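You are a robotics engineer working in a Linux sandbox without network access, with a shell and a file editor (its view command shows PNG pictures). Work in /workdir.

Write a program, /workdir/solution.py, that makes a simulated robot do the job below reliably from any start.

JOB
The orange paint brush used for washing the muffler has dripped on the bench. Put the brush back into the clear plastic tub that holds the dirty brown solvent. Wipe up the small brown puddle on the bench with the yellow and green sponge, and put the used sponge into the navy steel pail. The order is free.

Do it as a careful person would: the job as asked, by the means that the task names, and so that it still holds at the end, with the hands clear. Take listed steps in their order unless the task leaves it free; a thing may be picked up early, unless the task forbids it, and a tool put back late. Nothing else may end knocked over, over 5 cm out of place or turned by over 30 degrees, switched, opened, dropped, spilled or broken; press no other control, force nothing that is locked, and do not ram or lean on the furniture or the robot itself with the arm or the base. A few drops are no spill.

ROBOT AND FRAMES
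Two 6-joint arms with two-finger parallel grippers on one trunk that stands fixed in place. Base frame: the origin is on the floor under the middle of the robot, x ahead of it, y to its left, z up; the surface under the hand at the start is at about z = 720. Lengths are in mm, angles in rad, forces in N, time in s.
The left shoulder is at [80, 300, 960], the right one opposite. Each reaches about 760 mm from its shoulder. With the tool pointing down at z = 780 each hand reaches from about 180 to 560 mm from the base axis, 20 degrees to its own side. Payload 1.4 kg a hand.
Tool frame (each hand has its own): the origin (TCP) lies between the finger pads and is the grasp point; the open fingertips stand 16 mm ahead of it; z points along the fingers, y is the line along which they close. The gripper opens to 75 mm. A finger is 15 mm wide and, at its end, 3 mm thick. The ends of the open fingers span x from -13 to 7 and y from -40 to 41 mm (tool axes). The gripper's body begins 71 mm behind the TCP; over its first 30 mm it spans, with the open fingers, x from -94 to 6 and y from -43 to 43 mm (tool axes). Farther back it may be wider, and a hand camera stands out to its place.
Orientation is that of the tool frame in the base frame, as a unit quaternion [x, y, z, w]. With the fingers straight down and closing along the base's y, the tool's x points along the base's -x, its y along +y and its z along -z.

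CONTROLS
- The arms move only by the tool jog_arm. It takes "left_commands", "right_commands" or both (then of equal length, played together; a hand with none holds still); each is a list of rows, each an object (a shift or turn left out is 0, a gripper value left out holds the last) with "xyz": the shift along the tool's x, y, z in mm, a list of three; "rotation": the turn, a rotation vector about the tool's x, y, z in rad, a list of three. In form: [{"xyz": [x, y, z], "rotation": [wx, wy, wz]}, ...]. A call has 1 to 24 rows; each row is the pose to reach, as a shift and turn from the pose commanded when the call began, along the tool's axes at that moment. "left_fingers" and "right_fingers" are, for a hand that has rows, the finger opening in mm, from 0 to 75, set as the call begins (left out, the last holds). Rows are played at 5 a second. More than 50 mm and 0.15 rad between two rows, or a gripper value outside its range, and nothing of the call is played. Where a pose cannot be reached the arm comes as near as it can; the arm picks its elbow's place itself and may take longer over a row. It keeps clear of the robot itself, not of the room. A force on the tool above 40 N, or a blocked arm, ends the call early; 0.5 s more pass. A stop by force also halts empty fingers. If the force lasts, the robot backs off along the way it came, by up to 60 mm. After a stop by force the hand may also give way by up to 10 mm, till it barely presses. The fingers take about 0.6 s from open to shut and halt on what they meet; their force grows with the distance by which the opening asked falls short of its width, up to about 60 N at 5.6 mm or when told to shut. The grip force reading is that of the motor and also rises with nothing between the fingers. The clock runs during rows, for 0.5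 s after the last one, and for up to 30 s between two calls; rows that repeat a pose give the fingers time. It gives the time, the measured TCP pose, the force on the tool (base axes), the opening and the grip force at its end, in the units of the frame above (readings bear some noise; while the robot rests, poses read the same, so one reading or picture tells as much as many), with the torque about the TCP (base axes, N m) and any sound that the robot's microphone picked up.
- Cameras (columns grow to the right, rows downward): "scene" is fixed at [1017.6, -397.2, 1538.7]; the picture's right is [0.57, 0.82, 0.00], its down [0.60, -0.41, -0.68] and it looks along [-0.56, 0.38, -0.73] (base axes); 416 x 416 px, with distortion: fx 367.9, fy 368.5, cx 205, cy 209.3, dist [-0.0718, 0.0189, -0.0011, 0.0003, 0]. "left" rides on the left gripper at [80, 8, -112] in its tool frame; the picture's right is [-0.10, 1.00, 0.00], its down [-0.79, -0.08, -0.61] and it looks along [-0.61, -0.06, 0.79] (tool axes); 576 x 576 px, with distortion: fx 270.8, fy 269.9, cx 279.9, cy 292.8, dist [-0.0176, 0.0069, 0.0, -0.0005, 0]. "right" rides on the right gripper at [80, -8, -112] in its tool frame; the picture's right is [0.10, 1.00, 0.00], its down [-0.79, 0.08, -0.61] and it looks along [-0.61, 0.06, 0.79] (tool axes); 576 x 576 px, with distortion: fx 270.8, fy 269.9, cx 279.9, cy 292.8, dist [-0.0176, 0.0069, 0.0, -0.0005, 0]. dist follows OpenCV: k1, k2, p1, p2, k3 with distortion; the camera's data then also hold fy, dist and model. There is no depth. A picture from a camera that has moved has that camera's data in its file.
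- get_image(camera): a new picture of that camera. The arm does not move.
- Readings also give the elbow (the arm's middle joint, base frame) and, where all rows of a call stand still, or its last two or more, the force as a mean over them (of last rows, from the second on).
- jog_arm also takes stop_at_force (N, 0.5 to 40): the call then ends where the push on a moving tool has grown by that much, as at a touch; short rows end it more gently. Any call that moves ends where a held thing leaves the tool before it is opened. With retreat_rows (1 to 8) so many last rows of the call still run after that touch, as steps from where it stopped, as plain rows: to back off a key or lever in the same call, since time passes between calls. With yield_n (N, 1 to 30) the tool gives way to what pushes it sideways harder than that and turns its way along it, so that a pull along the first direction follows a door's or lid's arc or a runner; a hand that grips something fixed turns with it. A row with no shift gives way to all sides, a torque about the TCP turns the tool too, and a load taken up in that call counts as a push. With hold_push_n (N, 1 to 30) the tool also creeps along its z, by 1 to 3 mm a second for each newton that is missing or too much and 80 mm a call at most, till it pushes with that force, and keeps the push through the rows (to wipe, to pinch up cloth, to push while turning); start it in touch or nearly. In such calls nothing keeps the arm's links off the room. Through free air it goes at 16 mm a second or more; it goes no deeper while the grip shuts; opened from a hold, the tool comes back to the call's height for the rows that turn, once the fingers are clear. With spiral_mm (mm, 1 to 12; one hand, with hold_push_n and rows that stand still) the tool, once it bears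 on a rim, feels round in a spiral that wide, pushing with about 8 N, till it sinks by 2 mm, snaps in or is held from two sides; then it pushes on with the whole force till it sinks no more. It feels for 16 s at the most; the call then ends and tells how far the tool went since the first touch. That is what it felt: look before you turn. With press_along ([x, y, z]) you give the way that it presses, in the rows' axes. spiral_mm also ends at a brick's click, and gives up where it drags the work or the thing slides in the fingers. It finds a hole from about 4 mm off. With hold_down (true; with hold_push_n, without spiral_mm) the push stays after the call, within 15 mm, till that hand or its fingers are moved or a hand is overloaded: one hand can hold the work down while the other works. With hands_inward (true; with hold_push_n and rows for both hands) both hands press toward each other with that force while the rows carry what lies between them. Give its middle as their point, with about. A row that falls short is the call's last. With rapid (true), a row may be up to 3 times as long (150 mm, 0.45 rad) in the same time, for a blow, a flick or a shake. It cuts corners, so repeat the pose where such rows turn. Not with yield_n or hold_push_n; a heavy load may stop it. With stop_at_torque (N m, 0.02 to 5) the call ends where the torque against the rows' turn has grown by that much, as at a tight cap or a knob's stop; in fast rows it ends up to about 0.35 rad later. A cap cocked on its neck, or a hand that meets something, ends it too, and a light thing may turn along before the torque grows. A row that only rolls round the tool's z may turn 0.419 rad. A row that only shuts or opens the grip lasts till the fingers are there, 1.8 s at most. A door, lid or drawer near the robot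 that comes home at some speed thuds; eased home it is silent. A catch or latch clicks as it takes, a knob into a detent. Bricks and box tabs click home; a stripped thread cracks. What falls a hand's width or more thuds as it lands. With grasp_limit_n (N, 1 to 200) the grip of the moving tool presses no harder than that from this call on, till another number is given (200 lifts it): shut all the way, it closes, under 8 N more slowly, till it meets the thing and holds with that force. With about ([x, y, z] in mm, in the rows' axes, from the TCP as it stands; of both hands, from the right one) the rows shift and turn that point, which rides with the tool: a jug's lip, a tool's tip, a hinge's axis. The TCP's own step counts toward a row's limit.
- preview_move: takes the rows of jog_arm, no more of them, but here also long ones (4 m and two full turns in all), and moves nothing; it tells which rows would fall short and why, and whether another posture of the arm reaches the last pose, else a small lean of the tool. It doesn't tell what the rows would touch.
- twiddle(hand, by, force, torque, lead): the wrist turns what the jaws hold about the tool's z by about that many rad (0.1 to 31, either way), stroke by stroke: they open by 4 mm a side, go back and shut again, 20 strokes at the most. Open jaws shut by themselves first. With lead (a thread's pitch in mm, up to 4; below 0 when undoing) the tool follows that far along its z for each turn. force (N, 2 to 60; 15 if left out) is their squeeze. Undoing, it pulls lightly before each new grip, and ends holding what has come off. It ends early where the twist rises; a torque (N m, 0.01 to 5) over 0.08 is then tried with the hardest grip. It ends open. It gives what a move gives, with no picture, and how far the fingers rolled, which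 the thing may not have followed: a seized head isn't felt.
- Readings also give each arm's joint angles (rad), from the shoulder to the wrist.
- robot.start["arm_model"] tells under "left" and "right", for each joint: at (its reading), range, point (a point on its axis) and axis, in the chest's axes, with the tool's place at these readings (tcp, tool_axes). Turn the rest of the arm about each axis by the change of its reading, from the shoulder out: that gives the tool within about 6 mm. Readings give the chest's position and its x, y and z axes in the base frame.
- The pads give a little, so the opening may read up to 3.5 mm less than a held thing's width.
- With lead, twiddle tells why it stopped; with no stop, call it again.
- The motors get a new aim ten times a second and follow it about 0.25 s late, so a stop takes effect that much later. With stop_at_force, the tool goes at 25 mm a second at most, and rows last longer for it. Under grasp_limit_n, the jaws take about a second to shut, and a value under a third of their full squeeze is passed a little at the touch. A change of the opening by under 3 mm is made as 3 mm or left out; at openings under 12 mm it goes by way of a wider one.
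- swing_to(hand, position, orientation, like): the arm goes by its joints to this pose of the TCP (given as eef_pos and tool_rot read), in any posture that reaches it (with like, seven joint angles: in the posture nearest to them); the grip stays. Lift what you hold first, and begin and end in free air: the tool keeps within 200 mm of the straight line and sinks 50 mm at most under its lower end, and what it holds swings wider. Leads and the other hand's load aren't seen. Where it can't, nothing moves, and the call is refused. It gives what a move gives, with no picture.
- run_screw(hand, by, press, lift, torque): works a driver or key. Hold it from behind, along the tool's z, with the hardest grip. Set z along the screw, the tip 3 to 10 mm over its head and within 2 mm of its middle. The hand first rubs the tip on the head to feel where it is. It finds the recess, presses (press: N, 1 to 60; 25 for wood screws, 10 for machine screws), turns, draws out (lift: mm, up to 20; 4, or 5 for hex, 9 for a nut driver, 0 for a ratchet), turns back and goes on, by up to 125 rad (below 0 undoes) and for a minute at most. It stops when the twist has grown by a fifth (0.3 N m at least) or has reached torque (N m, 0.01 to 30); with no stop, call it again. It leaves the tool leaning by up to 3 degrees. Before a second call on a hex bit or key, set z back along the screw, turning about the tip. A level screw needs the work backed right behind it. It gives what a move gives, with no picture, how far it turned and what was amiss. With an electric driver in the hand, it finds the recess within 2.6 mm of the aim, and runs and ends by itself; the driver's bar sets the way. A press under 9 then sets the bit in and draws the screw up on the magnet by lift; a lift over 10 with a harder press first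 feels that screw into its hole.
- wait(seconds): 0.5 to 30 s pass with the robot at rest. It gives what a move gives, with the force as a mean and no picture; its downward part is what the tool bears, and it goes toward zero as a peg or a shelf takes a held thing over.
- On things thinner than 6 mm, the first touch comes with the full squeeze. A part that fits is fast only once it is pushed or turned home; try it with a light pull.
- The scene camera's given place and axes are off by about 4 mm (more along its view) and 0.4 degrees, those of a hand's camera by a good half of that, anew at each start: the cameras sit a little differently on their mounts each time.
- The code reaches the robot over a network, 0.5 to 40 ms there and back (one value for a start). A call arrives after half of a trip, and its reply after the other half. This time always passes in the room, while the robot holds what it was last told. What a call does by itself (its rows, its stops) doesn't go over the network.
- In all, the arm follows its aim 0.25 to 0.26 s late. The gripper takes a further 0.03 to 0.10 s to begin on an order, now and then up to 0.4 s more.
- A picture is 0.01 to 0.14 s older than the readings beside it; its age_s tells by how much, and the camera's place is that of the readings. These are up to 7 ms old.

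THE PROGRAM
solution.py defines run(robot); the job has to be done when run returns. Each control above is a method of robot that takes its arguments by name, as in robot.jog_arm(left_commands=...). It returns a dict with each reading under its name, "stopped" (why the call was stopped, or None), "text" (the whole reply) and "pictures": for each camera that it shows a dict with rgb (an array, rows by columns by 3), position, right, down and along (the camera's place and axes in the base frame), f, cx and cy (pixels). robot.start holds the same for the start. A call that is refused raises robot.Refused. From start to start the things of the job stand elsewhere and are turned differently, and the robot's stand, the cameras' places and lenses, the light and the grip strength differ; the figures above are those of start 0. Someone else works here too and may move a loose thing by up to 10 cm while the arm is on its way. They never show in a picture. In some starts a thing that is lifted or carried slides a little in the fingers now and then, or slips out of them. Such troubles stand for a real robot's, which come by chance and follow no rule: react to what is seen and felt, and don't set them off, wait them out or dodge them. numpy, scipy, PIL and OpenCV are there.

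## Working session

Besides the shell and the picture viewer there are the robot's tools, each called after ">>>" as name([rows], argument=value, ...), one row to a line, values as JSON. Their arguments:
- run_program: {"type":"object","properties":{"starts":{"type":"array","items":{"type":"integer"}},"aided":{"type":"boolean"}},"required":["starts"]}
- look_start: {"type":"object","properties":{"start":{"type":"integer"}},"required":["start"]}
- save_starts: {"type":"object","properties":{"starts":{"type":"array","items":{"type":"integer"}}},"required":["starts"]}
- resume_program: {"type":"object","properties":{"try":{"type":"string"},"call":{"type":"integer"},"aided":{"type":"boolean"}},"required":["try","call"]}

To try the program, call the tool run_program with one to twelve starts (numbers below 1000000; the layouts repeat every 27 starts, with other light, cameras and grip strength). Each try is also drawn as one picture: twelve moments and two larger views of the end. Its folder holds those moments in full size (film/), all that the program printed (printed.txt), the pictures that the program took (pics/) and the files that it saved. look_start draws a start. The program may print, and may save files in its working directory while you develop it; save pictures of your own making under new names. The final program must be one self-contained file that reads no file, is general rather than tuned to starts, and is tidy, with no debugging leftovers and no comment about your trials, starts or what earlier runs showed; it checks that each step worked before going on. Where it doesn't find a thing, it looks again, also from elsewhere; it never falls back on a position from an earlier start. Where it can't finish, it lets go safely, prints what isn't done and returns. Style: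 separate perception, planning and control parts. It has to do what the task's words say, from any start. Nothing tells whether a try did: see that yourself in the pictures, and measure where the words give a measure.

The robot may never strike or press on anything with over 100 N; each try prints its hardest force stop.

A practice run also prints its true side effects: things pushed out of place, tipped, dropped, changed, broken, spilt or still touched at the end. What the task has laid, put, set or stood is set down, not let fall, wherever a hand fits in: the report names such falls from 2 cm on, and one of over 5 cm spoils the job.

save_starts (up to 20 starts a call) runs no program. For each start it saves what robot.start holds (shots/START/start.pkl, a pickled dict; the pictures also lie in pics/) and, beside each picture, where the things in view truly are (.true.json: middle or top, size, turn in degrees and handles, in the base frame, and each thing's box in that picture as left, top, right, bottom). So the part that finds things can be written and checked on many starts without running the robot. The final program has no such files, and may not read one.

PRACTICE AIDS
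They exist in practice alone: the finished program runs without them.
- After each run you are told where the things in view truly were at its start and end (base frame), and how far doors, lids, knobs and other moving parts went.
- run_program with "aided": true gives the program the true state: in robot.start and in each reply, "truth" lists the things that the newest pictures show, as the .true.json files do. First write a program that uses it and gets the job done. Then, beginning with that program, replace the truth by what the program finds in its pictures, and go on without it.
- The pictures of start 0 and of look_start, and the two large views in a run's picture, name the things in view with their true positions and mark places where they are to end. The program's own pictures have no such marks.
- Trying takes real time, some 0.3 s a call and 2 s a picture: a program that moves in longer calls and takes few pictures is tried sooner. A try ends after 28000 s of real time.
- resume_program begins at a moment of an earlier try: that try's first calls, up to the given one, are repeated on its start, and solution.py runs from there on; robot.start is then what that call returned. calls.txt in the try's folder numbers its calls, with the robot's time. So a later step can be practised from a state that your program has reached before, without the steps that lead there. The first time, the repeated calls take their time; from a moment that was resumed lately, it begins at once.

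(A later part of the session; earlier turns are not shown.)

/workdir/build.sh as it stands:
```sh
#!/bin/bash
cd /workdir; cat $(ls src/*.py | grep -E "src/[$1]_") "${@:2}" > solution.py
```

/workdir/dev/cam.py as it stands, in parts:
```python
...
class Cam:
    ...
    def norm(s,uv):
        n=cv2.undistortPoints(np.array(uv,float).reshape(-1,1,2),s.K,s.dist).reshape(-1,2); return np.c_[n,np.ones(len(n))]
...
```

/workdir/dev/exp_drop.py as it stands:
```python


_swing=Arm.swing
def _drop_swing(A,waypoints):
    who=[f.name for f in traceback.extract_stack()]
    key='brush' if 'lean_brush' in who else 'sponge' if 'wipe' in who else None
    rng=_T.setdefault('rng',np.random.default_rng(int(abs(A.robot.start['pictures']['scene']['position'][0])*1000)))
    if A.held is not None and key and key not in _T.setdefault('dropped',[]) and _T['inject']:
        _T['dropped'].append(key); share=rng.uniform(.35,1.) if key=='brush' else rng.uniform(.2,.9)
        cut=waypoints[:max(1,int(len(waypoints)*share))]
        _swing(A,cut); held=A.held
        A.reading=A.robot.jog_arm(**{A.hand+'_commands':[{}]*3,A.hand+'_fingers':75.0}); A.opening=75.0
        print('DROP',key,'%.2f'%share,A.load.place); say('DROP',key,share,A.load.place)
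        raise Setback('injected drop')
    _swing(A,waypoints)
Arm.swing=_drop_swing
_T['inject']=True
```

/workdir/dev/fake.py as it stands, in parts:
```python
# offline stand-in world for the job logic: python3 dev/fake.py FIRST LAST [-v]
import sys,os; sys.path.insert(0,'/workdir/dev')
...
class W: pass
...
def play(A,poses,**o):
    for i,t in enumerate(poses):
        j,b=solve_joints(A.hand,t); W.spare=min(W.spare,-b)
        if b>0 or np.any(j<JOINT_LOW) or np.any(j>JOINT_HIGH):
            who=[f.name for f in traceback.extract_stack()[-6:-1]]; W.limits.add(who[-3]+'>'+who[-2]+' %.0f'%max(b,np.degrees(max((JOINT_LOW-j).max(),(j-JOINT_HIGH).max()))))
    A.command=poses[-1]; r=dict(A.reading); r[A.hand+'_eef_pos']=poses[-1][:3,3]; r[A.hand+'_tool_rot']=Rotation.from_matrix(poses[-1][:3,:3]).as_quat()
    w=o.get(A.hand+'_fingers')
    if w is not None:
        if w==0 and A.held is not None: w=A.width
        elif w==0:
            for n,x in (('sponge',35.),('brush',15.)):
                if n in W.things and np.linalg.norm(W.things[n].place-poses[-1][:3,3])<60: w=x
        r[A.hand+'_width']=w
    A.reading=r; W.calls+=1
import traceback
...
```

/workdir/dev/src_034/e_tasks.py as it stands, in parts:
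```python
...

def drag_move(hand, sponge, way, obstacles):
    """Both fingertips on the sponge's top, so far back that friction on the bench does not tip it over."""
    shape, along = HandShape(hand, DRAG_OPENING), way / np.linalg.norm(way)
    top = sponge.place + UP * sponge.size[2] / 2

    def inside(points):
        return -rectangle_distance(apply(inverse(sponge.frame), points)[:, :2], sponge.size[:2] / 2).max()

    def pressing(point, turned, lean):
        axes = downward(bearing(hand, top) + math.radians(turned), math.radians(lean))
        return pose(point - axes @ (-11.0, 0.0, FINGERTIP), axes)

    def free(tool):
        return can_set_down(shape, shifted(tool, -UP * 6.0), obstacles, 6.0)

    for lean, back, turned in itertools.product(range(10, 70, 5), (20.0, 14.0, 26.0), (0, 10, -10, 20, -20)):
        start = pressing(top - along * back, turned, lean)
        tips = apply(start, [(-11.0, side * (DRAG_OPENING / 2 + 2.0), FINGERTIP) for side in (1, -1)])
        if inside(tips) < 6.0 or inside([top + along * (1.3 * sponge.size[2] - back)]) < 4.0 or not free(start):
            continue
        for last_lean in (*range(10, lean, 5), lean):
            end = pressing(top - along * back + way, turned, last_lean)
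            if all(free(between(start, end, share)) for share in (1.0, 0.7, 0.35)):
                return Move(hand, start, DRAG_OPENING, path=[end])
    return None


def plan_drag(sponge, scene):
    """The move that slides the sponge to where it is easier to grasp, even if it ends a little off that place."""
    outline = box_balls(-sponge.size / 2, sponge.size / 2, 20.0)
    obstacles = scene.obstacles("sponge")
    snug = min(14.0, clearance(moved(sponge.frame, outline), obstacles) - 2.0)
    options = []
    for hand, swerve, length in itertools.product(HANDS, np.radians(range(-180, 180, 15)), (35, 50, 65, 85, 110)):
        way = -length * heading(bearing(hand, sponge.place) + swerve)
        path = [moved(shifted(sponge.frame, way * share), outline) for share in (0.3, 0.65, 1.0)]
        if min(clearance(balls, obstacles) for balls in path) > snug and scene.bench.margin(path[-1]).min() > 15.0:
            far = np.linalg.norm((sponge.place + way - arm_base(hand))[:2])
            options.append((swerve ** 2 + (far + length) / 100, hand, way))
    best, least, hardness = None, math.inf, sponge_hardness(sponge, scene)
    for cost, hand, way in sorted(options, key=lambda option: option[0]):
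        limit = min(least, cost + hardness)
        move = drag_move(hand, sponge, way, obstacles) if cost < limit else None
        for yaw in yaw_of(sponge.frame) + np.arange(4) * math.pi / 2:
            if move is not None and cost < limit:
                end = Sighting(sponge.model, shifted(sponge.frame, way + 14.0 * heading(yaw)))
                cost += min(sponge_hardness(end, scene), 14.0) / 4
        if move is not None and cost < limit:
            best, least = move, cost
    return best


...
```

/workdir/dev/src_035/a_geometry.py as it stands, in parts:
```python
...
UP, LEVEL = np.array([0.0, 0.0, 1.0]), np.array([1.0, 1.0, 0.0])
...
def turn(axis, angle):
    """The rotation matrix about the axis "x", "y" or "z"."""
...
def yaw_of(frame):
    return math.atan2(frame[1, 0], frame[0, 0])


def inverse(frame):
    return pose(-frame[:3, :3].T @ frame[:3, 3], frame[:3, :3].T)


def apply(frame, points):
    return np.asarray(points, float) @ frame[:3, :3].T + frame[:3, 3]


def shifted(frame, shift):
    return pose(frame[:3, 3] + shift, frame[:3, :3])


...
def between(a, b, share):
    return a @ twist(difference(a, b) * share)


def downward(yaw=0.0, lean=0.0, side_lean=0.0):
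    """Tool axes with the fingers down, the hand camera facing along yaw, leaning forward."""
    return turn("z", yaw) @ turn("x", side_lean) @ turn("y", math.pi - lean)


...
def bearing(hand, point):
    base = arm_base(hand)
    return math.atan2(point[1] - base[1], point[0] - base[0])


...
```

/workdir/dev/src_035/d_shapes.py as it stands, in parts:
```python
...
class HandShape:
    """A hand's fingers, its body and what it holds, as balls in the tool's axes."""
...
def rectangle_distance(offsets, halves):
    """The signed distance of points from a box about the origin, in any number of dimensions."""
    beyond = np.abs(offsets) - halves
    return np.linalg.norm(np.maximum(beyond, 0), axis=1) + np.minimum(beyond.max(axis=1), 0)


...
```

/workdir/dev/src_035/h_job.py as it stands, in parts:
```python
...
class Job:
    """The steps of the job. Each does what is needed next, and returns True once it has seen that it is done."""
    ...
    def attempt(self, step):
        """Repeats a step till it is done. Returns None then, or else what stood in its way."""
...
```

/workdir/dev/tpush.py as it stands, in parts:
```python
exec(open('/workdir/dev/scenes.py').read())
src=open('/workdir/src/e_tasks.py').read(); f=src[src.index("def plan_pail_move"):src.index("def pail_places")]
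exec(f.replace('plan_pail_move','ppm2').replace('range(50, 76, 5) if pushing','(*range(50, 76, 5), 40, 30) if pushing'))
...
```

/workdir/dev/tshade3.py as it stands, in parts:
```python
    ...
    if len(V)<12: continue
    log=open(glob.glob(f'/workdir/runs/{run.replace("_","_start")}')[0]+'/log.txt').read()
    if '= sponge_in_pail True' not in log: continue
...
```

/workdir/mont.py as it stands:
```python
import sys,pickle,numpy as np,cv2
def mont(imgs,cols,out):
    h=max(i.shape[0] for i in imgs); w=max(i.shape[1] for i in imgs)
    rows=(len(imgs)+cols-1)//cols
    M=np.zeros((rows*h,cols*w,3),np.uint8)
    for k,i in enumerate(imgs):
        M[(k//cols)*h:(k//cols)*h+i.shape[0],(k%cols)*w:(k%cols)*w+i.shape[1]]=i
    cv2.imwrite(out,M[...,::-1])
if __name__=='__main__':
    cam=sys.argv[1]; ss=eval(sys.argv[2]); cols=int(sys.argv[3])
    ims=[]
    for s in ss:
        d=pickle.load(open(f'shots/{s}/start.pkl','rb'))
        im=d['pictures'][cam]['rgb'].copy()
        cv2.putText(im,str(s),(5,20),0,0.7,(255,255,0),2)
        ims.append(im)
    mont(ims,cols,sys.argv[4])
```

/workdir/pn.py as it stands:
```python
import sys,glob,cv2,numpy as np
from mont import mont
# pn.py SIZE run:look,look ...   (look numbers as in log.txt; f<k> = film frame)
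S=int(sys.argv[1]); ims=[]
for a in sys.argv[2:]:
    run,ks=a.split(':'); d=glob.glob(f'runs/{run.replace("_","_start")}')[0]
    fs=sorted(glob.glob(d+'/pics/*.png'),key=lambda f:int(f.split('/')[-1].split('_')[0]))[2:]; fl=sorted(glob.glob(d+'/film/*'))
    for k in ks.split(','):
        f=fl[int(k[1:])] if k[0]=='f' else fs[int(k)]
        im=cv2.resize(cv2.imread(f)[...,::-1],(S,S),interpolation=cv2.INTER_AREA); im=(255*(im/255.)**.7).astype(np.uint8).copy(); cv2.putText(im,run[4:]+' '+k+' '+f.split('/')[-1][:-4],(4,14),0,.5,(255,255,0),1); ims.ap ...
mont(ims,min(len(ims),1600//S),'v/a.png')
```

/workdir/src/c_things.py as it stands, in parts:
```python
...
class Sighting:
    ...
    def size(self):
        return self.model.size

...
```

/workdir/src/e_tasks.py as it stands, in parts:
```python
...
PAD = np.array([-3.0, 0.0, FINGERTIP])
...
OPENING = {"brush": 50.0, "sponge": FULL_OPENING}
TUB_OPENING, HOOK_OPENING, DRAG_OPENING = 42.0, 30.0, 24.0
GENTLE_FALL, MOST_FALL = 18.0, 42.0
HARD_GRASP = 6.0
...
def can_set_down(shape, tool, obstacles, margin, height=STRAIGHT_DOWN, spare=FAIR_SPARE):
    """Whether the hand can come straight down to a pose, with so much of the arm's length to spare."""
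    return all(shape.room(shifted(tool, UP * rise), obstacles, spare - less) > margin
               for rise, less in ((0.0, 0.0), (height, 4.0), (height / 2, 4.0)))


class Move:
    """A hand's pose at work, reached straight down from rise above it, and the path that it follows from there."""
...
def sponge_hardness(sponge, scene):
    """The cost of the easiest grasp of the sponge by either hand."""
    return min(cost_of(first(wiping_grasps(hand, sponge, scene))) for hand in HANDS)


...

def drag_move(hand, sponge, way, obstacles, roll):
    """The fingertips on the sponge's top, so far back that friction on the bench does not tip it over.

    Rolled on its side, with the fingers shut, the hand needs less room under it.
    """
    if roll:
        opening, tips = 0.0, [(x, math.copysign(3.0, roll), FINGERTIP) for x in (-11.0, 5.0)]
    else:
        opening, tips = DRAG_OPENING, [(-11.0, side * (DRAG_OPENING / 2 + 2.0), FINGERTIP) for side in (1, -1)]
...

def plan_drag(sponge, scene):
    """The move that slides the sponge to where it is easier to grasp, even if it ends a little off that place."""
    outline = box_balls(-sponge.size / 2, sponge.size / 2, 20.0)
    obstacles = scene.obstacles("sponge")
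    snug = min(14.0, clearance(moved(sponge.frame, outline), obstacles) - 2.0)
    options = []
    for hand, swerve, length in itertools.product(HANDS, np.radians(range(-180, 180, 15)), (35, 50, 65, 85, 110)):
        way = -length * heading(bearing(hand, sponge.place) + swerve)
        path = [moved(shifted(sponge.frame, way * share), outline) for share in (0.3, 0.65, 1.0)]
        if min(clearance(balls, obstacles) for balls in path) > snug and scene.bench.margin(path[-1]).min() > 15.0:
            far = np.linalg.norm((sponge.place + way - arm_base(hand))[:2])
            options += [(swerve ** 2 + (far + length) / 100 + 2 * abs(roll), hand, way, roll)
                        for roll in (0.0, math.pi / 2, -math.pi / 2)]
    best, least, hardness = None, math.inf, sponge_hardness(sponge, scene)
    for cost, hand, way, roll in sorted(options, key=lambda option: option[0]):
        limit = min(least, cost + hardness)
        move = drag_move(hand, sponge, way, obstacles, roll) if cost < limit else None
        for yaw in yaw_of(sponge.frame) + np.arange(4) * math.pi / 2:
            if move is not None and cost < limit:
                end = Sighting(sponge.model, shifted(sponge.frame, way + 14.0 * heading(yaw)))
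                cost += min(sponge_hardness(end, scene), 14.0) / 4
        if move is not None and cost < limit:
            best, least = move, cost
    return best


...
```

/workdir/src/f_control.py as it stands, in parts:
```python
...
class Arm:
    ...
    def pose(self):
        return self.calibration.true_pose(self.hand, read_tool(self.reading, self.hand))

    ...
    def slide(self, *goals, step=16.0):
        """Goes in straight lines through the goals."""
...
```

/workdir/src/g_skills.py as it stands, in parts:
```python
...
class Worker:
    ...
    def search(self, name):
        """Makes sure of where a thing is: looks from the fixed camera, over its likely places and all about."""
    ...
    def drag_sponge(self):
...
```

```bash
cd /workdir && python3 - <<'E'
def sub(p,old,new,n=1):
    s=open(p).read(); assert s.count(old)==n,(p,old,s.count(old)); open(p,'w').write(s.replace(old,new))
e='src/e_tasks.py'
s=open(e).read(); a=s.index('def drag_move'); b=s.index('def plan_drag')
s=s[:a]+'''def drag_move(hand, sponge, way, obstacles):
    """The tips of the shut fingers on the sponge's top, so far back that friction on the bench does not tip it over.

    The hand is rolled on its side, so that neither the fingers' broad roots nor its body come close to anything.
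    """
    shape, along = HandShape(hand, 0.0), way / np.linalg.norm(way)
    top = sponge.place + UP * sponge.size[2] / 2

    def inside(points):
        return -rectangle_distance(apply(inverse(sponge.frame), points)[:, :2], sponge.size[:2] / 2).max()

    def pressing(point, turned, lean, roll):
        axes = downward(bearing(hand, top) + math.radians(turned), math.radians(lean)) @ turn("z", math.radians(roll))
        return pose(point - axes @ (PAD + (0.0, math.copysign(3.0, roll), 0.0)), axes)

    def free(tool):
        return can_set_down(shape, shifted(tool, -UP * 6.0), obstacles, 6.0)

    backs = [back for back in (20.0, 14.0, 26.0) if inside([top + along * (1.3 * sponge.size[2] - back)]) >= 4.0]
    for lean, back, turned, roll in itertools.product(range(10, 65, 5), backs, (0, 12, -12, 25, -25), (90, -90)):
        start = pressing(top - along * back, turned, lean, roll)
        if inside(apply(start, [PAD + (x, 0.0, 0.0) for x in (-8.0, 8.0)])) < 6.0 or not free(start):
            continue
        for last_lean in (*range(10, lean, 5), lean):
            end = pressing(top - along * back + way, turned, last_lean, roll)
            if all(free(between(start, end, share)) for share in (1.0, 0.7, 0.35)):
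                return Move(hand, start, 0.0, path=[end])
    return None


'''+s[b:]
open(e,'w').write(s)
sub(e,'''            options += [(swerve ** 2 + (far + length) / 100 + 2 * abs(roll), hand, way, roll)
                        for roll in (0.0, math.pi / 2, -math.pi / 2)]
''','''            options.append((swerve ** 2 + (far + length) / 100, hand, way))
''')
sub(e,'for cost, hand, way, roll in sorted','for cost, hand, way in sorted')
sub(e,'drag_move(hand, sponge, way, obstacles, roll) if','drag_move(hand, sponge, way, obstacles) if')
sub(e,'TUB_OPENING, HOOK_OPENING, DRAG_OPENING = 42.0, 30.0, 24.0','TUB_OPENING, HOOK_OPENING = 42.0, 30.0')
f='dev/fake.py'
sub(f,'''        if w==0 and A.held is not None: w=A.width
        elif w==0:
            for n,x in (('sponge',35.),('brush',15.)):
                if n in W.things and np.linalg.norm(W.things[n].place-poses[-1][:3,3])<60: w=x
        r[A.hand+'_width']=w
''','''        gripping='grip' in [f.name for f in traceback.extract_stack()[-4:]]; w0=w
        if gripping and A.held is not None: w=A.width
        elif gripping:
            for n,x in (('sponge',44.),('brush',15.)):
                if n in W.things and np.linalg.norm(W.things[n].place-poses[-1][:3,3])<60: w=x
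        r[A.hand+'_width']=w; r[A.hand+'_grip_force']=6.*(w>w0)
''')
E
cat > dev/exp_drag.py <<'E'


def _exp(robot):
    job = Job(robot); job.attempt(job.survey); W, S = job.worker, job.scene
    for k in range(3):
        sp = W.search("sponge"); h = sponge_hardness(sp, S)
        print('sponge', sp.place, 'yaw %.0f' % np.degrees(yaw_of(sp.frame)), 'hard %.1f' % h)
        if h <= (HARD_GRASP if k else 2.0): break
        try: W.drag_sponge()
        except Setback as e: print(e)
_run = _exp
E
cat > dev/drags.py <<'E'
import glob,re,sys
import numpy as np
for d in sorted(glob.glob('runs/%s*/'%sys.argv[1])):
    L=open(d+'log.txt').read().split('\n')
    for i,l in enumerate(L):
        if l.startswith('>> drag_sponge'):
            out=[]; sp=[]; lean=''; p0=None
            for k in L[i+1:]:
                if k.startswith('>>'): break
                m=re.search(r"plan sponge.*lean (\d+).* ([\d.]+s)",k)
                if m: lean=m[1]+' '+m[2]
                m=re.search(r'sponge \[(.*?)\] y(-?\d+)',k)
                if m and 'LOOK' in k and 'scene' not in k: sp.append((np.array(m[1].split(),float),int(m[2]),len(out)))
                m=re.search(r'(follow|haul|haul>nudge)>slide.*pos \[(.*?)\] err \[(.*?)\] F \[(.*?)\]',k)
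                if m:
                    p=np.array(m[2].split(),float); e=np.array(m[3].split(),float)
                    if m[1]=='follow': out=[]; p0=p
                    out.append('%.0f:z%.0f e%.0f/%.0f'%(np.linalg.norm((p-p0)[:2]),p[2],np.linalg.norm(e[:2]),e[2]))
            a=[s for s in sp if s[2]==0]; b=[s for s in sp if s[2]>0]
            print(d[5:-1].replace('_start',' '),'lean',lean,out,a and b and 'moved %s yaw %d>%d z%.0f'%(np.round((b[0][0]-a[-1][0])[:2]),a[-1][1]%180,b[0][1]%180,b[0][0][2]))
E
for s in 4 10 14 21 23 1002 1103 1171; do echo $s; done | OMP_NUM_THREADS=1 xargs -P2 -I{} timeout 200 python3 dev/fake.py {} {}; ./build.sh a-h dev/dbg.py dev/exp_drag.py
```

```text
10 L10 ok take4 lay2 lean1 drag1 wipe1 move2 lowe1 fall 8 pail off 16 20s   
4 L4 ok take4 lay2 lean1 drag1 wipe1 move2 lowe1 fall 7 pail off 8 21s   
14 L14 ok take4 lay2 lean1 drag1 wipe1 move2 lowe1 fall 10 pail off 5 6s   
21 L21 ok take4 lay2 lean1 drag1 wipe1 move2 lowe1 fall 8 pail off 9 11s   
1002 L3 ok take4 lay2 lean1 drag1 wipe1 move3 lowe1 fall 7 pail off 2 17s MOVED pail [ 748. -158.] [ 700. -182.] ['the pail has moved']  
23 L23 ok take4 lay2 lean1 drag1 wipe1 move2 lowe1 fall 10 pail off 8 34s   
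1171 L10 ok take4 lay2 lean1 drag1 wipe1 move3 lowe1 fall 13 pail off 5 10s MOVED pail [ 752. -169.] [ 670. -148.] ['the pail has moved']  
1103 L23 ok take4 lay2 lean1 drag2 wipe1 move3 lowe1 fall 6 pail off 8 25s MOVED pail [ 658. -191.] [ 593. -233.] ['the pail has moved']  
```

>>> run_program(starts=[16223,18904,18923,18910,18914,18921,21604,21623,21610,2704,27004,27023], aided=true)

```text
start 16223: the program ran to its end; ended at 65 s after 29 calls; force stops 0; side effects: sponge was laid on the spill, not wiped over it; picture: runs/038_start16223/film.png
truly, at the start (base frame, mm): orange paint brush middle [471.0, -197.0, 726.0], turned 57.0 degrees; clear plastic tub middle [482.0, 211.0, 749.0], turned -65.0 degrees; sponge middle [679.0, 8.0, 736.0]; navy steel pail middle [766.0, -256.0, 795.0], turned -80.0 degrees; chrome heat shield middle [775.0, 185.0, 728.0], turned -76.0 degrees
truly, at the end (base frame, mm): orange paint brush middle [471.0, -197.0, 726.0], turned 57.0 degrees; clear plastic tub middle [482.0, 211.0, 749.0], turned -65.0 degrees; sponge middle [575.0, -13.0, 736.0]; navy steel pail middle [766.0, -256.0, 795.0], turned -80.0 degrees; exhaust paint lid middle [775.0, 55.0, 722.0], turned -90.0 degrees; copper exhaust gasket middle [850.0, 0.0, 722.0], turned -90.0 degrees; chrome heat shield middle [775.0, 185.0, 728.0], turned -76.0 degrees; bolt middle [900.0, 60.0, 729.0], turned -93.0 degrees; nut middle [910.0, 0.0, 724.0], turned -70.0 degrees; nut middle [950.0, 5.0, 724.0], turned -66.0 degrees; bolt middle [940.0, 70.0, 729.0], turned -103.0 degrees; steel parts tray middle [910.0, 195.0, 734.0], turned -88.0 degrees
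sponge [677.4   9.8 736. ] yaw 100 hard inf
sponge [571.9 -10.1 736. ] yaw 99 hard 4.1
t65 real212 pics10

start 18904: the program ran to its end; ended at 64 s after 28 calls; force stops 0; side effects: none; picture: runs/038_start18904/film.png
truly, at the start (base frame, mm): orange paint brush middle [463.0, -213.0, 726.0], turned 127.0 degrees; clear plastic tub middle [511.0, 185.0, 749.0], turned 110.0 degrees; sponge middle [685.0, 56.0, 736.0]; navy steel pail middle [785.0, -157.0, 795.0], turned 175.0 degrees; chrome heat shield middle [775.0, 235.0, 728.0], turned -76.0 degrees
truly, at the end (base frame, mm): orange paint brush middle [463.0, -213.0, 726.0], turned 127.0 degrees; clear plastic tub middle [511.0, 185.0, 749.0], turned 110.0 degrees; sponge middle [575.0, 72.0, 736.0]; navy steel pail middle [785.0, -157.0, 795.0], turned 175.0 degrees; exhaust paint lid middle [775.0, 105.0, 722.0], turned -90.0 degrees; chrome heat shield middle [775.0, 235.0, 728.0], turned -76.0 degrees; copper exhaust gasket middle [850.0, 50.0, 722.0], turned -90.0 degrees; bolt middle [900.0, 110.0, 729.0], turned -93.0 degrees; nut middle [910.0, 50.0, 724.0], turned -70.0 degrees; bolt middle [940.0, 120.0, 729.0], turned -103.0 degrees; nut middle [950.0, 55.0, 724.0], turned -66.0 degrees; steel parts tray middle [910.0, 245.0, 734.0], turned -88.0 degrees; washer middle [1010.0, 50.0, 721.0], turned -73.0 degrees
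sponge [685.9  65.9 736. ] yaw 113 hard 11.5
sponge [573.3  79.3 736. ] yaw 111 hard 2.5
t64 real200 pics9

start 18923: the program ran to its end; ended at 66 s after 29 calls; force stops 0; side effects: none; picture: runs/038_start18923/film.png
truly, at the start (base frame, mm): orange paint brush middle [471.0, -197.0, 726.0], turned 57.0 degrees; clear plastic tub middle [482.0, 211.0, 749.0], turned -65.0 degrees; sponge middle [679.0, 8.0, 736.0]; navy steel pail middle [766.0, -256.0, 795.0], turned -80.0 degrees; chrome heat shield middle [775.0, 185.0, 728.0], turned -76.0 degrees
truly, at the end (base frame, mm): orange paint brush middle [471.0, -197.0, 726.0], turned 57.0 degrees; clear plastic tub middle [482.0, 211.0, 749.0], turned -65.0 degrees; sponge middle [573.0, -15.0, 736.0]; navy steel pail middle [766.0, -256.0, 795.0], turned -80.0 degrees; exhaust paint lid middle [775.0, 55.0, 722.0], turned -90.0 degrees; copper exhaust gasket middle [850.0, 0.0, 722.0], turned -90.0 degrees; chrome heat shield middle [775.0, 185.0, 728.0], turned -76.0 degrees; bolt middle [900.0, 60.0, 729.0], turned -93.0 degrees; nut middle [910.0, 0.0, 724.0], turned -70.0 degrees; nut middle [950.0, 5.0, 724.0], turned -66.0 degrees; bolt middle [940.0, 70.0, 729.0], turned -103.0 degrees; steel parts tray middle [910.0, 195.0, 734.0], turned -88.0 degrees; washer middle [1010.0, 0.0, 721.0], turned -73.0 degrees
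sponge [676.4   9.3 736. ] yaw 99 hard inf
sponge [570.7 -11.4 736. ] yaw 97 hard 4.5
t66 real204 pics10

start 18910: the program ran to its end; ended at 58 s after 28 calls; force stops 0; side effects: sponge was laid on the spill, not wiped over it; picture: runs/038_start18910/film.png
truly, at the start (base frame, mm): orange paint brush middle [471.0, -209.0, 726.0], turned -19.0 degrees; clear plastic tub middle [487.0, 195.0, 749.0], turned 14.0 degrees; sponge middle [669.0, 197.0, 736.0]; navy steel pail middle [740.0, -135.0, 795.0], turned 163.0 degrees; chrome heat shield middle [775.0, 235.0, 728.0], turned -76.0 degrees
truly, at the end (base frame, mm): orange paint brush middle [471.0, -209.0, 726.0], turned -19.0 degrees; clear plastic tub middle [487.0, 195.0, 749.0], turned 14.0 degrees; sponge middle [619.0, 237.0, 736.0]; navy steel pail middle [740.0, -135.0, 795.0], turned 163.0 degrees; chrome heat shield middle [775.0, 235.0, 728.0], turned -76.0 degrees; exhaust paint lid middle [775.0, 105.0, 722.0], turned -90.0 degrees; copper exhaust gasket middle [850.0, 50.0, 722.0], turned -90.0 degrees; steel parts tray middle [910.0, 245.0, 734.0], turned -88.0 degrees; bolt middle [900.0, 110.0, 729.0], turned -93.0 degrees; bolt middle [940.0, 120.0, 729.0], turned -103.0 degrees; nut middle [910.0, 50.0, 724.0], turned -70.0 degrees; nut middle [950.0, 55.0, 724.0], turned -66.0 degrees; white spirit bottle middle [1030.0, 270.0, 841.0], turned -80.0 degrees; lid middle [1030.0, 270.0, 955.0], turned -80.0 degrees; open exhaust paint tin middle [1035.0, 150.0, 755.0], turned -90.0 degrees; washer middle [1010.0, 50.0, 721.0], turned -73.0 degrees
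sponge [672.2 196.7 736. ] yaw 80 hard inf
sponge [624.4 235.  736. ] yaw 77 hard 4.8
t58 real170 pics9

start 18914: the program ran to its end; ended at 51 s after 28 calls; force stops 0; side effects: none; picture: runs/038_start18914/film.png
truly, at the start (base frame, mm): orange paint brush middle [411.0, -120.0, 726.0], turned 163.0 degrees; clear plastic tub middle [535.0, 270.0, 749.0], turned -99.0 degrees; sponge middle [635.0, 114.0, 736.0]; navy steel pail middle [661.0, -108.0, 795.0], turned 76.0 degrees; chrome heat shield middle [725.0, 285.0, 728.0], turned -76.0 degrees; exhaust paint lid middle [725.0, 155.0, 722.0], turned -90.0 degrees
truly, at the end (base frame, mm): orange paint brush middle [411.0, -120.0, 726.0], turned 163.0 degrees; clear plastic tub middle [535.0, 270.0, 749.0], turned -99.0 degrees; sponge middle [532.0, 145.0, 736.0]; navy steel pail middle [661.0, -108.0, 795.0], turned 76.0 degrees; exhaust paint lid middle [725.0, 155.0, 722.0], turned -90.0 degrees; chrome heat shield middle [725.0, 285.0, 728.0], turned -76.0 degrees; copper exhaust gasket middle [800.0, 100.0, 722.0], turned -90.0 degrees; bolt middle [850.0, 160.0, 729.0], turned -93.0 degrees; nut middle [860.0, 100.0, 724.0], turned -70.0 degrees; bolt middle [890.0, 170.0, 729.0], turned -103.0 degrees; steel parts tray middle [860.0, 295.0, 734.0], turned -88.0 degrees; nut middle [900.0, 105.0, 724.0], turned -66.0 degrees
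sponge [640.5 108.1 736. ] yaw 69 hard inf
sponge [540.  137.7 736. ] yaw 69 hard 0.0
t51 real165 pics9

start 18921: the program ran to its end; ended at 54 s after 28 calls; force stops 0; side effects: sponge was laid on the spill, not wiped over it; picture: runs/038_start18921/film.png
truly, at the start (base frame, mm): orange paint brush middle [489.0, -264.0, 726.0], turned -137.0 degrees; clear plastic tub middle [514.0, 218.0, 749.0], turned 71.0 degrees; sponge middle [625.0, 4.0, 736.0]; navy steel pail middle [716.0, -202.0, 795.0], turned -129.0 degrees; chrome heat shield middle [725.0, 185.0, 728.0], turned -76.0 degrees; exhaust paint lid middle [725.0, 55.0, 722.0], turned -90.0 degrees
truly, at the end (base frame, mm): orange paint brush middle [489.0, -264.0, 726.0], turned -137.0 degrees; clear plastic tub middle [514.0, 218.0, 749.0], turned 71.0 degrees; sponge middle [527.0, 51.0, 736.0]; navy steel pail middle [716.0, -202.0, 795.0], turned -129.0 degrees; exhaust paint lid middle [725.0, 55.0, 722.0], turned -90.0 degrees; chrome heat shield middle [725.0, 185.0, 728.0], turned -76.0 degrees; copper exhaust gasket middle [800.0, 0.0, 722.0], turned -90.0 degrees; bolt middle [850.0, 60.0, 729.0], turned -93.0 degrees; nut middle [860.0, 0.0, 724.0], turned -70.0 degrees; bolt middle [890.0, 70.0, 729.0], turned -103.0 degrees; steel parts tray middle [860.0, 195.0, 734.0], turned -88.0 degrees; nut middle [900.0, 5.0, 724.0], turned -66.0 degrees; washer middle [960.0, 0.0, 721.0], turned -73.0 degrees
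sponge [621.5   1.  736. ] yaw 77 hard 7.5
sponge [523.9  46.1 736. ] yaw 77 hard 0.5
t54 real181 pics9

start 21604: the program ran to its end; ended at 62 s after 28 calls; force stops 0; side effects: none; picture: runs/038_start21604/film.png
truly, at the start (base frame, mm): orange paint brush middle [463.0, -213.0, 726.0], turned 127.0 degrees; clear plastic tub middle [511.0, 185.0, 749.0], turned 110.0 degrees; sponge middle [685.0, 56.0, 736.0]; navy steel pail middle [785.0, -157.0, 795.0], turned 175.0 degrees; chrome heat shield middle [775.0, 235.0, 728.0], turned -76.0 degrees
truly, at the end (base frame, mm): orange paint brush middle [463.0, -213.0, 726.0], turned 127.0 degrees; clear plastic tub middle [511.0, 185.0, 749.0], turned 110.0 degrees; sponge middle [576.0, 75.0, 736.0]; navy steel pail middle [785.0, -157.0, 795.0], turned 175.0 degrees; exhaust paint lid middle [775.0, 105.0, 722.0], turned -90.0 degrees; chrome heat shield middle [775.0, 235.0, 728.0], turned -76.0 degrees; copper exhaust gasket middle [850.0, 50.0, 722.0], turned -90.0 degrees; bolt middle [900.0, 110.0, 729.0], turned -93.0 degrees; nut middle [910.0, 50.0, 724.0], turned -70.0 degrees; steel parts tray middle [910.0, 245.0, 734.0], turned -88.0 degrees
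sponge [684.2  71.  736. ] yaw 113 hard 10.7
sponge [576.1  84.5 736. ] yaw 111 hard 2.5
t62 real194 pics9

start 21623: the program ran to its end; ended at 67 s after 28 calls; force stops 0; side effects: none; picture: runs/038_start21623/film.png
truly, at the start (base frame, mm): orange paint brush middle [471.0, -197.0, 726.0], turned 57.0 degrees; clear plastic tub middle [482.0, 211.0, 749.0], turned -65.0 degrees; sponge middle [679.0, 8.0, 736.0]; navy steel pail middle [766.0, -256.0, 795.0], turned -80.0 degrees; chrome heat shield middle [775.0, 185.0, 728.0], turned -76.0 degrees
truly, at the end (base frame, mm): orange paint brush middle [471.0, -197.0, 726.0], turned 57.0 degrees; clear plastic tub middle [482.0, 211.0, 749.0], turned -65.0 degrees; sponge middle [572.0, 27.0, 736.0]; navy steel pail middle [766.0, -256.0, 795.0], turned -80.0 degrees; exhaust paint lid middle [775.0, 55.0, 722.0], turned -90.0 degrees; chrome heat shield middle [775.0, 185.0, 728.0], turned -76.0 degrees; copper exhaust gasket middle [850.0, 0.0, 722.0], turned -90.0 degrees; bolt middle [900.0, 60.0, 729.0], turned -93.0 degrees; nut middle [910.0, 0.0, 724.0], turned -70.0 degrees; bolt middle [940.0, 70.0, 729.0], turned -103.0 degrees; steel parts tray middle [910.0, 195.0, 734.0], turned -88.0 degrees; nut middle [950.0, 5.0, 724.0], turned -66.0 degrees; washer middle [1010.0, 0.0, 721.0], turned -73.0 degrees
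sponge [675.3  11.6 736. ] yaw 99 hard inf
sponge [568.9  30.5 736. ] yaw 98 hard 4.5
t67 real216 pics9

start 21610: the program ran to its end; ended at 58 s after 28 calls; force stops 0; side effects: sponge was laid on the spill, not wiped over it; picture: runs/038_start21610/film.png
truly, at the start (base frame, mm): orange paint brush middle [471.0, -209.0, 726.0], turned -19.0 degrees; clear plastic tub middle [487.0, 195.0, 749.0], turned 14.0 degrees; sponge middle [669.0, 197.0, 736.0]; navy steel pail middle [740.0, -135.0, 795.0], turned 163.0 degrees; chrome heat shield middle [775.0, 235.0, 728.0], turned -76.0 degrees
truly, at the end (base frame, mm): orange paint brush middle [471.0, -209.0, 726.0], turned -19.0 degrees; clear plastic tub middle [487.0, 195.0, 749.0], turned 14.0 degrees; sponge middle [605.0, 250.0, 736.0]; navy steel pail middle [740.0, -135.0, 795.0], turned 163.0 degrees; chrome heat shield middle [775.0, 235.0, 728.0], turned -76.0 degrees; exhaust paint lid middle [775.0, 105.0, 722.0], turned -90.0 degrees; steel parts tray middle [910.0, 245.0, 734.0], turned -88.0 degrees; copper exhaust gasket middle [850.0, 50.0, 722.0], turned -90.0 degrees; bolt middle [900.0, 110.0, 729.0], turned -93.0 degrees; bolt middle [940.0, 120.0, 729.0], turned -103.0 degrees; nut middle [910.0, 50.0, 724.0], turned -70.0 degrees; nut middle [950.0, 55.0, 724.0], turned -66.0 degrees; white spirit bottle middle [1030.0, 270.0, 841.0], turned -80.0 degrees; lid middle [1030.0, 270.0, 955.0], turned -80.0 degrees
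sponge [671.8 195.3 736. ] yaw 80 hard inf
sponge [609.9 247.4 736. ] yaw 77 hard 4.5
t58 real177 pics9

start 2704: the program ran to its end; ended at 63 s after 28 calls; force stops 0; side effects: none; picture: runs/038_start2704/film.png
truly, at the start (base frame, mm): orange paint brush middle [463.0, -213.0, 726.0], turned 127.0 degrees; clear plastic tub middle [511.0, 185.0, 749.0], turned 110.0 degrees; sponge middle [685.0, 56.0, 736.0]; navy steel pail middle [785.0, -157.0, 795.0], turned 175.0 degrees; chrome heat shield middle [775.0, 235.0, 728.0], turned -76.0 degrees
truly, at the end (base frame, mm): orange paint brush middle [463.0, -213.0, 726.0], turned 127.0 degrees; clear plastic tub middle [511.0, 185.0, 749.0], turned 110.0 degrees; sponge middle [576.0, 70.0, 736.0]; navy steel pail middle [785.0, -157.0, 795.0], turned 175.0 degrees; exhaust paint lid middle [775.0, 105.0, 722.0], turned -90.0 degrees; chrome heat shield middle [775.0, 235.0, 728.0], turned -76.0 degrees; copper exhaust gasket middle [850.0, 50.0, 722.0], turned -90.0 degrees; bolt middle [900.0, 110.0, 729.0], turned -93.0 degrees; nut middle [910.0, 50.0, 724.0], turned -70.0 degrees; bolt middle [940.0, 120.0, 729.0], turned -103.0 degrees; nut middle [950.0, 55.0, 724.0], turned -66.0 degrees; steel parts tray middle [910.0, 245.0, 734.0], turned -88.0 degrees; washer middle [1010.0, 50.0, 721.0], turned -73.0 degrees
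sponge [688.4  68.9 736. ] yaw 113 hard 11.6
sponge [575.   77.6 736. ] yaw 112 hard 2.5
t63 real190 pics9

start 27004: the program ran to its end; ended at 63 s after 28 calls; force stops 0; side effects: none; picture: runs/038_start27004/film.png
truly, at the start (base frame, mm): orange paint brush middle [463.0, -213.0, 726.0], turned 127.0 degrees; clear plastic tub middle [511.0, 185.0, 749.0], turned 110.0 degrees; sponge middle [685.0, 56.0, 736.0]; navy steel pail middle [785.0, -157.0, 795.0], turned 175.0 degrees; chrome heat shield middle [775.0, 235.0, 728.0], turned -76.0 degrees
truly, at the end (base frame, mm): orange paint brush middle [463.0, -213.0, 726.0], turned 127.0 degrees; clear plastic tub middle [511.0, 185.0, 749.0], turned 110.0 degrees; sponge middle [578.0, 65.0, 736.0]; navy steel pail middle [785.0, -157.0, 795.0], turned 175.0 degrees; exhaust paint lid middle [775.0, 105.0, 722.0], turned -90.0 degrees; chrome heat shield middle [775.0, 235.0, 728.0], turned -76.0 degrees; copper exhaust gasket middle [850.0, 50.0, 722.0], turned -90.0 degrees; bolt middle [900.0, 110.0, 729.0], turned -93.0 degrees; nut middle [910.0, 50.0, 724.0], turned -70.0 degrees; bolt middle [940.0, 120.0, 729.0], turned -103.0 degrees; nut middle [950.0, 55.0, 724.0], turned -66.0 degrees; steel parts tray middle [910.0, 245.0, 734.0], turned -88.0 degrees; washer middle [1010.0, 50.0, 721.0], turned -73.0 degrees
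sponge [686.1  66.5 736. ] yaw 111 hard 12.3
sponge [577.4  72.3 736. ] yaw 115 hard 2.5
t63 real203 pics9

start 27023: the program ran to its end; ended at 66 s after 28 calls; force stops 0; side effects: none; picture: runs/038_start27023/film.png
truly, at the start (base frame, mm): orange paint brush middle [471.0, -197.0, 726.0], turned 57.0 degrees; clear plastic tub middle [482.0, 211.0, 749.0], turned -65.0 degrees; sponge middle [679.0, 8.0, 736.0]; navy steel pail middle [766.0, -256.0, 795.0], turned -80.0 degrees; chrome heat shield middle [775.0, 185.0, 728.0], turned -76.0 degrees
truly, at the end (base frame, mm): orange paint brush middle [471.0, -197.0, 726.0], turned 57.0 degrees; clear plastic tub middle [482.0, 211.0, 749.0], turned -65.0 degrees; sponge middle [572.0, 33.0, 736.0]; navy steel pail middle [766.0, -256.0, 795.0], turned -80.0 degrees; exhaust paint lid middle [775.0, 55.0, 722.0], turned -90.0 degrees; chrome heat shield middle [775.0, 185.0, 728.0], turned -76.0 degrees; copper exhaust gasket middle [850.0, 0.0, 722.0], turned -90.0 degrees; bolt middle [900.0, 60.0, 729.0], turned -93.0 degrees; nut middle [910.0, 0.0, 724.0], turned -70.0 degrees; bolt middle [940.0, 70.0, 729.0], turned -103.0 degrees; steel parts tray middle [910.0, 195.0, 734.0], turned -88.0 degrees; nut middle [950.0, 5.0, 724.0], turned -66.0 degrees; washer middle [1010.0, 0.0, 721.0], turned -73.0 degrees
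sponge [676.3  12.5 736. ] yaw 100 hard inf
sponge [568.6  36.5 736. ] yaw 102 hard 4.5
t66 real206 pics9
```

```bash
cd /workdir && python3 dev/drags.py 038
```

```text
038 16223 lean 50 25.5s ['0:z758 e12/30', '82:z757 e30/29', '109:z756 e33/28'] moved [-104.  -22.] yaw 100>99 z736
038 18904 lean 40 26.5s ['0:z757 e12/27', '80:z757 e33/26', '113:z757 e34/26'] moved [-110.   14.] yaw 112>111 z736
038 18910 lean 25 15.7s ['0:z760 e12/27', '44:z758 e29/24', '72:z757 e31/24'] moved [-47.  40.] yaw 80>77 z736
038 18914 lean 25 2.0s ['0:z760 e13/27', '82:z757 e36/24', '118:z756 e36/23'] moved [-102.   31.] yaw 69>69 z736
038 18921 lean 30 5.2s ['0:z760 e13/27', '80:z758 e36/26', '115:z758 e37/25'] moved [-97.  48.] yaw 77>77 z736
038 18923 lean 50 30.3s ['0:z758 e13/30', '84:z757 e31/29', '113:z757 e32/29'] moved [-106.  -22.] yaw 99>97 z736
038 21604 lean 40 21.8s ['0:z759 e12/29', '80:z757 e33/27', '112:z757 e34/27'] moved [-110.   17.] yaw 111>111 z736
038 21610 lean 25 18.3s ['0:z764 e16/30', '62:z760 e33/27', '94:z760 e34/26'] moved [-63.  53.] yaw 80>77 z736
038 21623 lean 45 36.5s ['0:z759 e11/27', '87:z757 e29/25', '115:z757 e30/25'] moved [-105.   18.] yaw 100>98 z736
038 27004 lean 40 25.1s ['0:z760 e14/30', '81:z759 e35/28', '115:z758 e36/28'] moved [-107.    8.] yaw 112>115 z736
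038 27023 lean 45 21.0s ['0:z758 e11/28', '87:z758 e30/27', '115:z757 e32/26'] moved [-106.   24.] yaw 100>102 z736
038 2704 lean 40 22.6s ['0:z759 e12/29', '79:z757 e35/27', '113:z757 e36/27'] moved [-109.   12.] yaw 112>112 z736
```

```bash
cd /workdir && grep -H find_puddle runs/038*/log.txt runs/036*/log.txt | sed 's/runs\///; s/\/log.txt//'; python3 pn.py 400 038_18910:7,9 038_21610:9 038_18921:9 038_16223:10 038_18923:10 038_21623:9 036_16212:f11
```

```text
038_start16223:  = find_puddle (1593, array([529.5, -15.8]), array([86., 96.]))
038_start18904:  = find_puddle (1690, array([533.4,  42.3]), array([ 86., 100.]))
038_start18910:  = find_puddle (1756, array([534.5,  35.5]), array([ 88., 100.]))
038_start18914:  = find_puddle (1752, array([487.8,  78.9]), array([ 90., 102.]))
038_start18921:  = find_puddle (1617, array([477.7, -18.7]), array([86., 98.]))
038_start18923:  = find_puddle (1604, array([528.8, -16.2]), array([88., 96.]))
038_start21604:  = find_puddle (1727, array([531.7,  45.9]), array([ 90., 100.]))
038_start21610:  = find_puddle (1724, array([534.3,  34.7]), array([88., 98.]))
038_start21623:  = find_puddle (1599, array([527.7, -13.8]), array([86., 98.]))
038_start27004:  = find_puddle (1735, array([533.6,  42.5]), array([ 90., 102.]))
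038_start27023:  = find_puddle (1596, array([528.5, -13.7]), array([88., 96.]))
038_start2704:  = find_puddle (1716, array([534.8,  44.7]), array([ 88., 102.]))
036_start16207:  = find_puddle (1733, array([432.2,  31. ]), array([ 88., 102.]))
036_start16212:  = find_puddle (1770, array([486.3,  79.3]), array([ 88., 102.]))
036_start16223:  = find_puddle (1588, array([528.7, -15.9]), array([86., 96.]))
```

View /workdir/v/a.png

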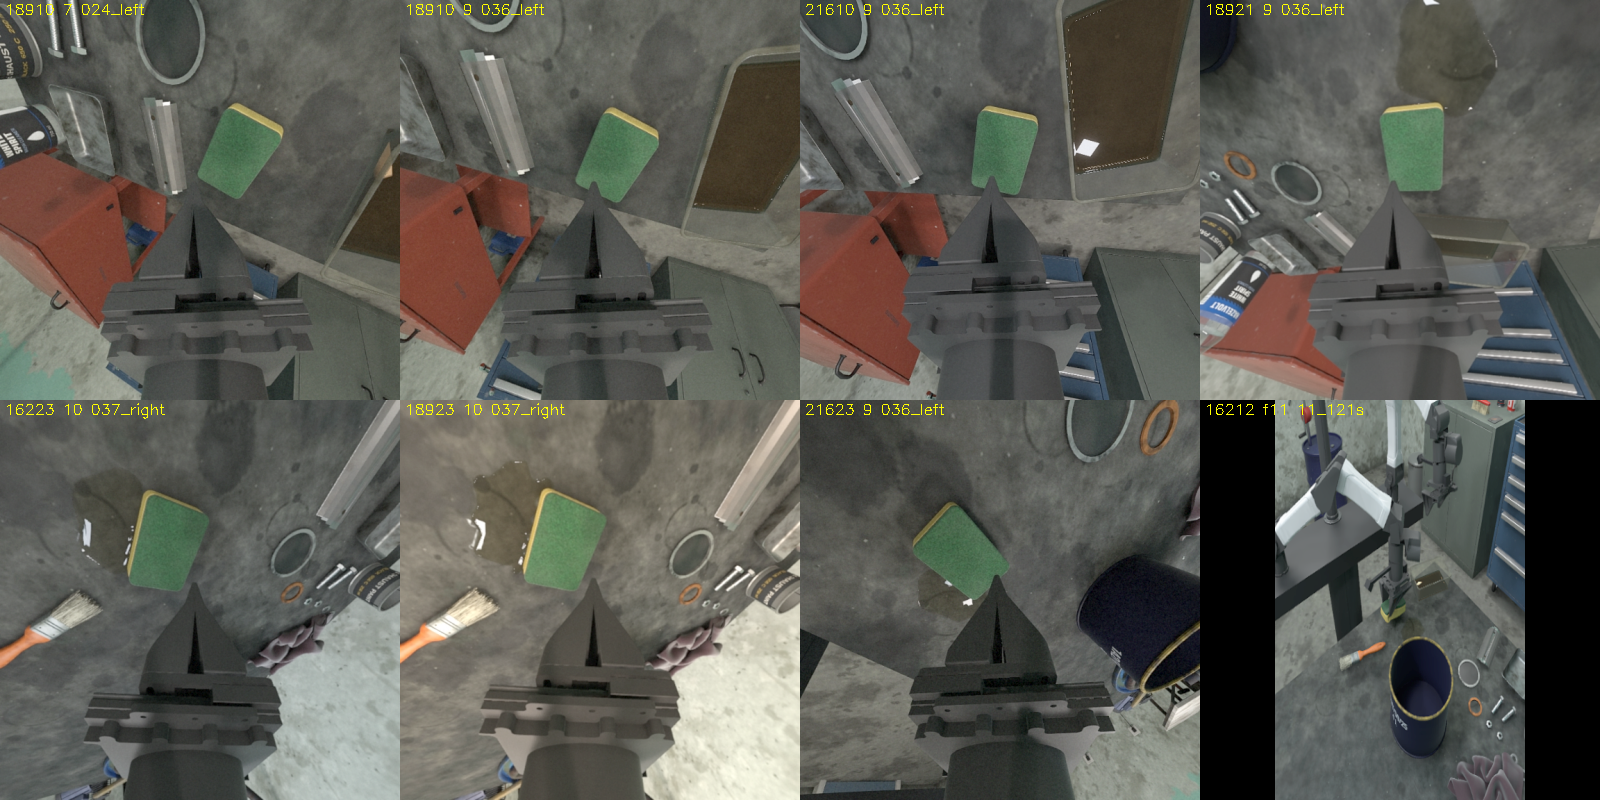

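```bash
cd /workdir && python3 - <<'E'
import glob,re
import numpy as np
R=[]
for d in sorted(glob.glob('runs/03[1-57]*/')):
    L=open(d+'log.txt').read().split('\n'); tot=0; on=False; last=None; pl=[]
    for k in L:
        if k.startswith('>>'): on=k.startswith('>> wipe '); last=None
        m=re.search(r'= wiping \d+ share ([\d.]+) (.*)',k)
        if m: pl.append(m[1]+m[2])
        m=re.search(r'(follow|haul|haul>nudge|wipe)>slide.*pos \[(.*?)\]',k)
        if on and m:
            p=np.array(m[2].split(),float)[:2]
            if m[1]!='follow': tot+=np.linalg.norm(p-last)
            last=p
    R.append((round(tot),d[5:-1].replace('_start',' '),'drag' if any('>> drag' in k for k in L) else '',pl))
for r in sorted(R): print(*r)
E
```

```text
0 033 10803  []
208 035 16223 drag ['0.74[48, 56]']
330 031 5404 drag ['1.00[88, 72]']
335 032 8102  ['1.00[96, 72]']
339 032 8119  ['1.00[88, 80]']
350 031 5405  ['1.00[96, 80]']
353 033 10815  ['1.00[96, 72]']
353 037 16223 drag ['1.00[96, 80]']
356 034 13514 drag ['1.00[88, 88]']
360 035 16214 drag ['1.00[88, 96]']
364 033 10808  ['1.00[80, 56]', '1.00[40]']
370 033 10800  ['1.00[88, 88]']
374 034 10818  ['1.00[96, 80]']
375 034 10820  ['1.00[96, 80]']
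377 033 10816  ['1.00[96, 88]']
384 031 5414 drag ['1.00[96, 96]']
388 033 10807  ['1.00[96, 88]']
396 033 10812  ['1.00[96, 96]']
422 035 16221 drag ['0.99[72, 56, 40, 40]']
443 031 5423 drag ['1.00[80, 64, 64]']
449 035 16204 drag ['1.00[88, 64, 72]']
450 034 13504 drag ['1.00[80, 72, 64]']
454 031 5401  ['1.00[96, 64, 64]']
456 032 8104 drag ['1.00[88, 64, 64]']
462 034 10824  ['1.00[88, 80, 64]']
469 034 10803  ['1.00[96, 72, 64]']
470 033 10809  ['1.00[96, 64, 64]']
471 037 16204 drag ['1.00[88, 64, 80]']
474 031 5421 drag ['0.99[64, 56, 48, 40, 32]']
475 034 13503  ['1.00[96, 64, 64]']
478 032 8113  ['1.00[88, 80, 64]']
483 034 13501  ['1.00[96, 64, 64]']
484 034 13513  ['1.00[88, 64, 64]']
486 034 13510 drag ['1.00[80, 80, 64]']
515 034 10825  ['1.00[96, 88, 64]']
537 031 5410 drag ['1.00[88, 64, 32]', '0.00[]', '1.00[64]']
582 032 8106  ['1.00[80, 88, 64, 64]']
588 034 10822  ['0.99[88, 80, 40, 64]']
590 033 10811  ['1.00[80, 72, 56, 64]']
595 032 8126  ['1.00[80, 80, 64, 64]']
603 033 10817  ['1.00[80, 96, 64, 56]']
```

```bash
cd /workdir && cp -r src dev/src_038 && ./build.sh a-h dev/dbg.py dev/exp_drop.py && python3 -c "import ast;ast.parse(open('solution.py').read())"
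```

```text
(no output)
```

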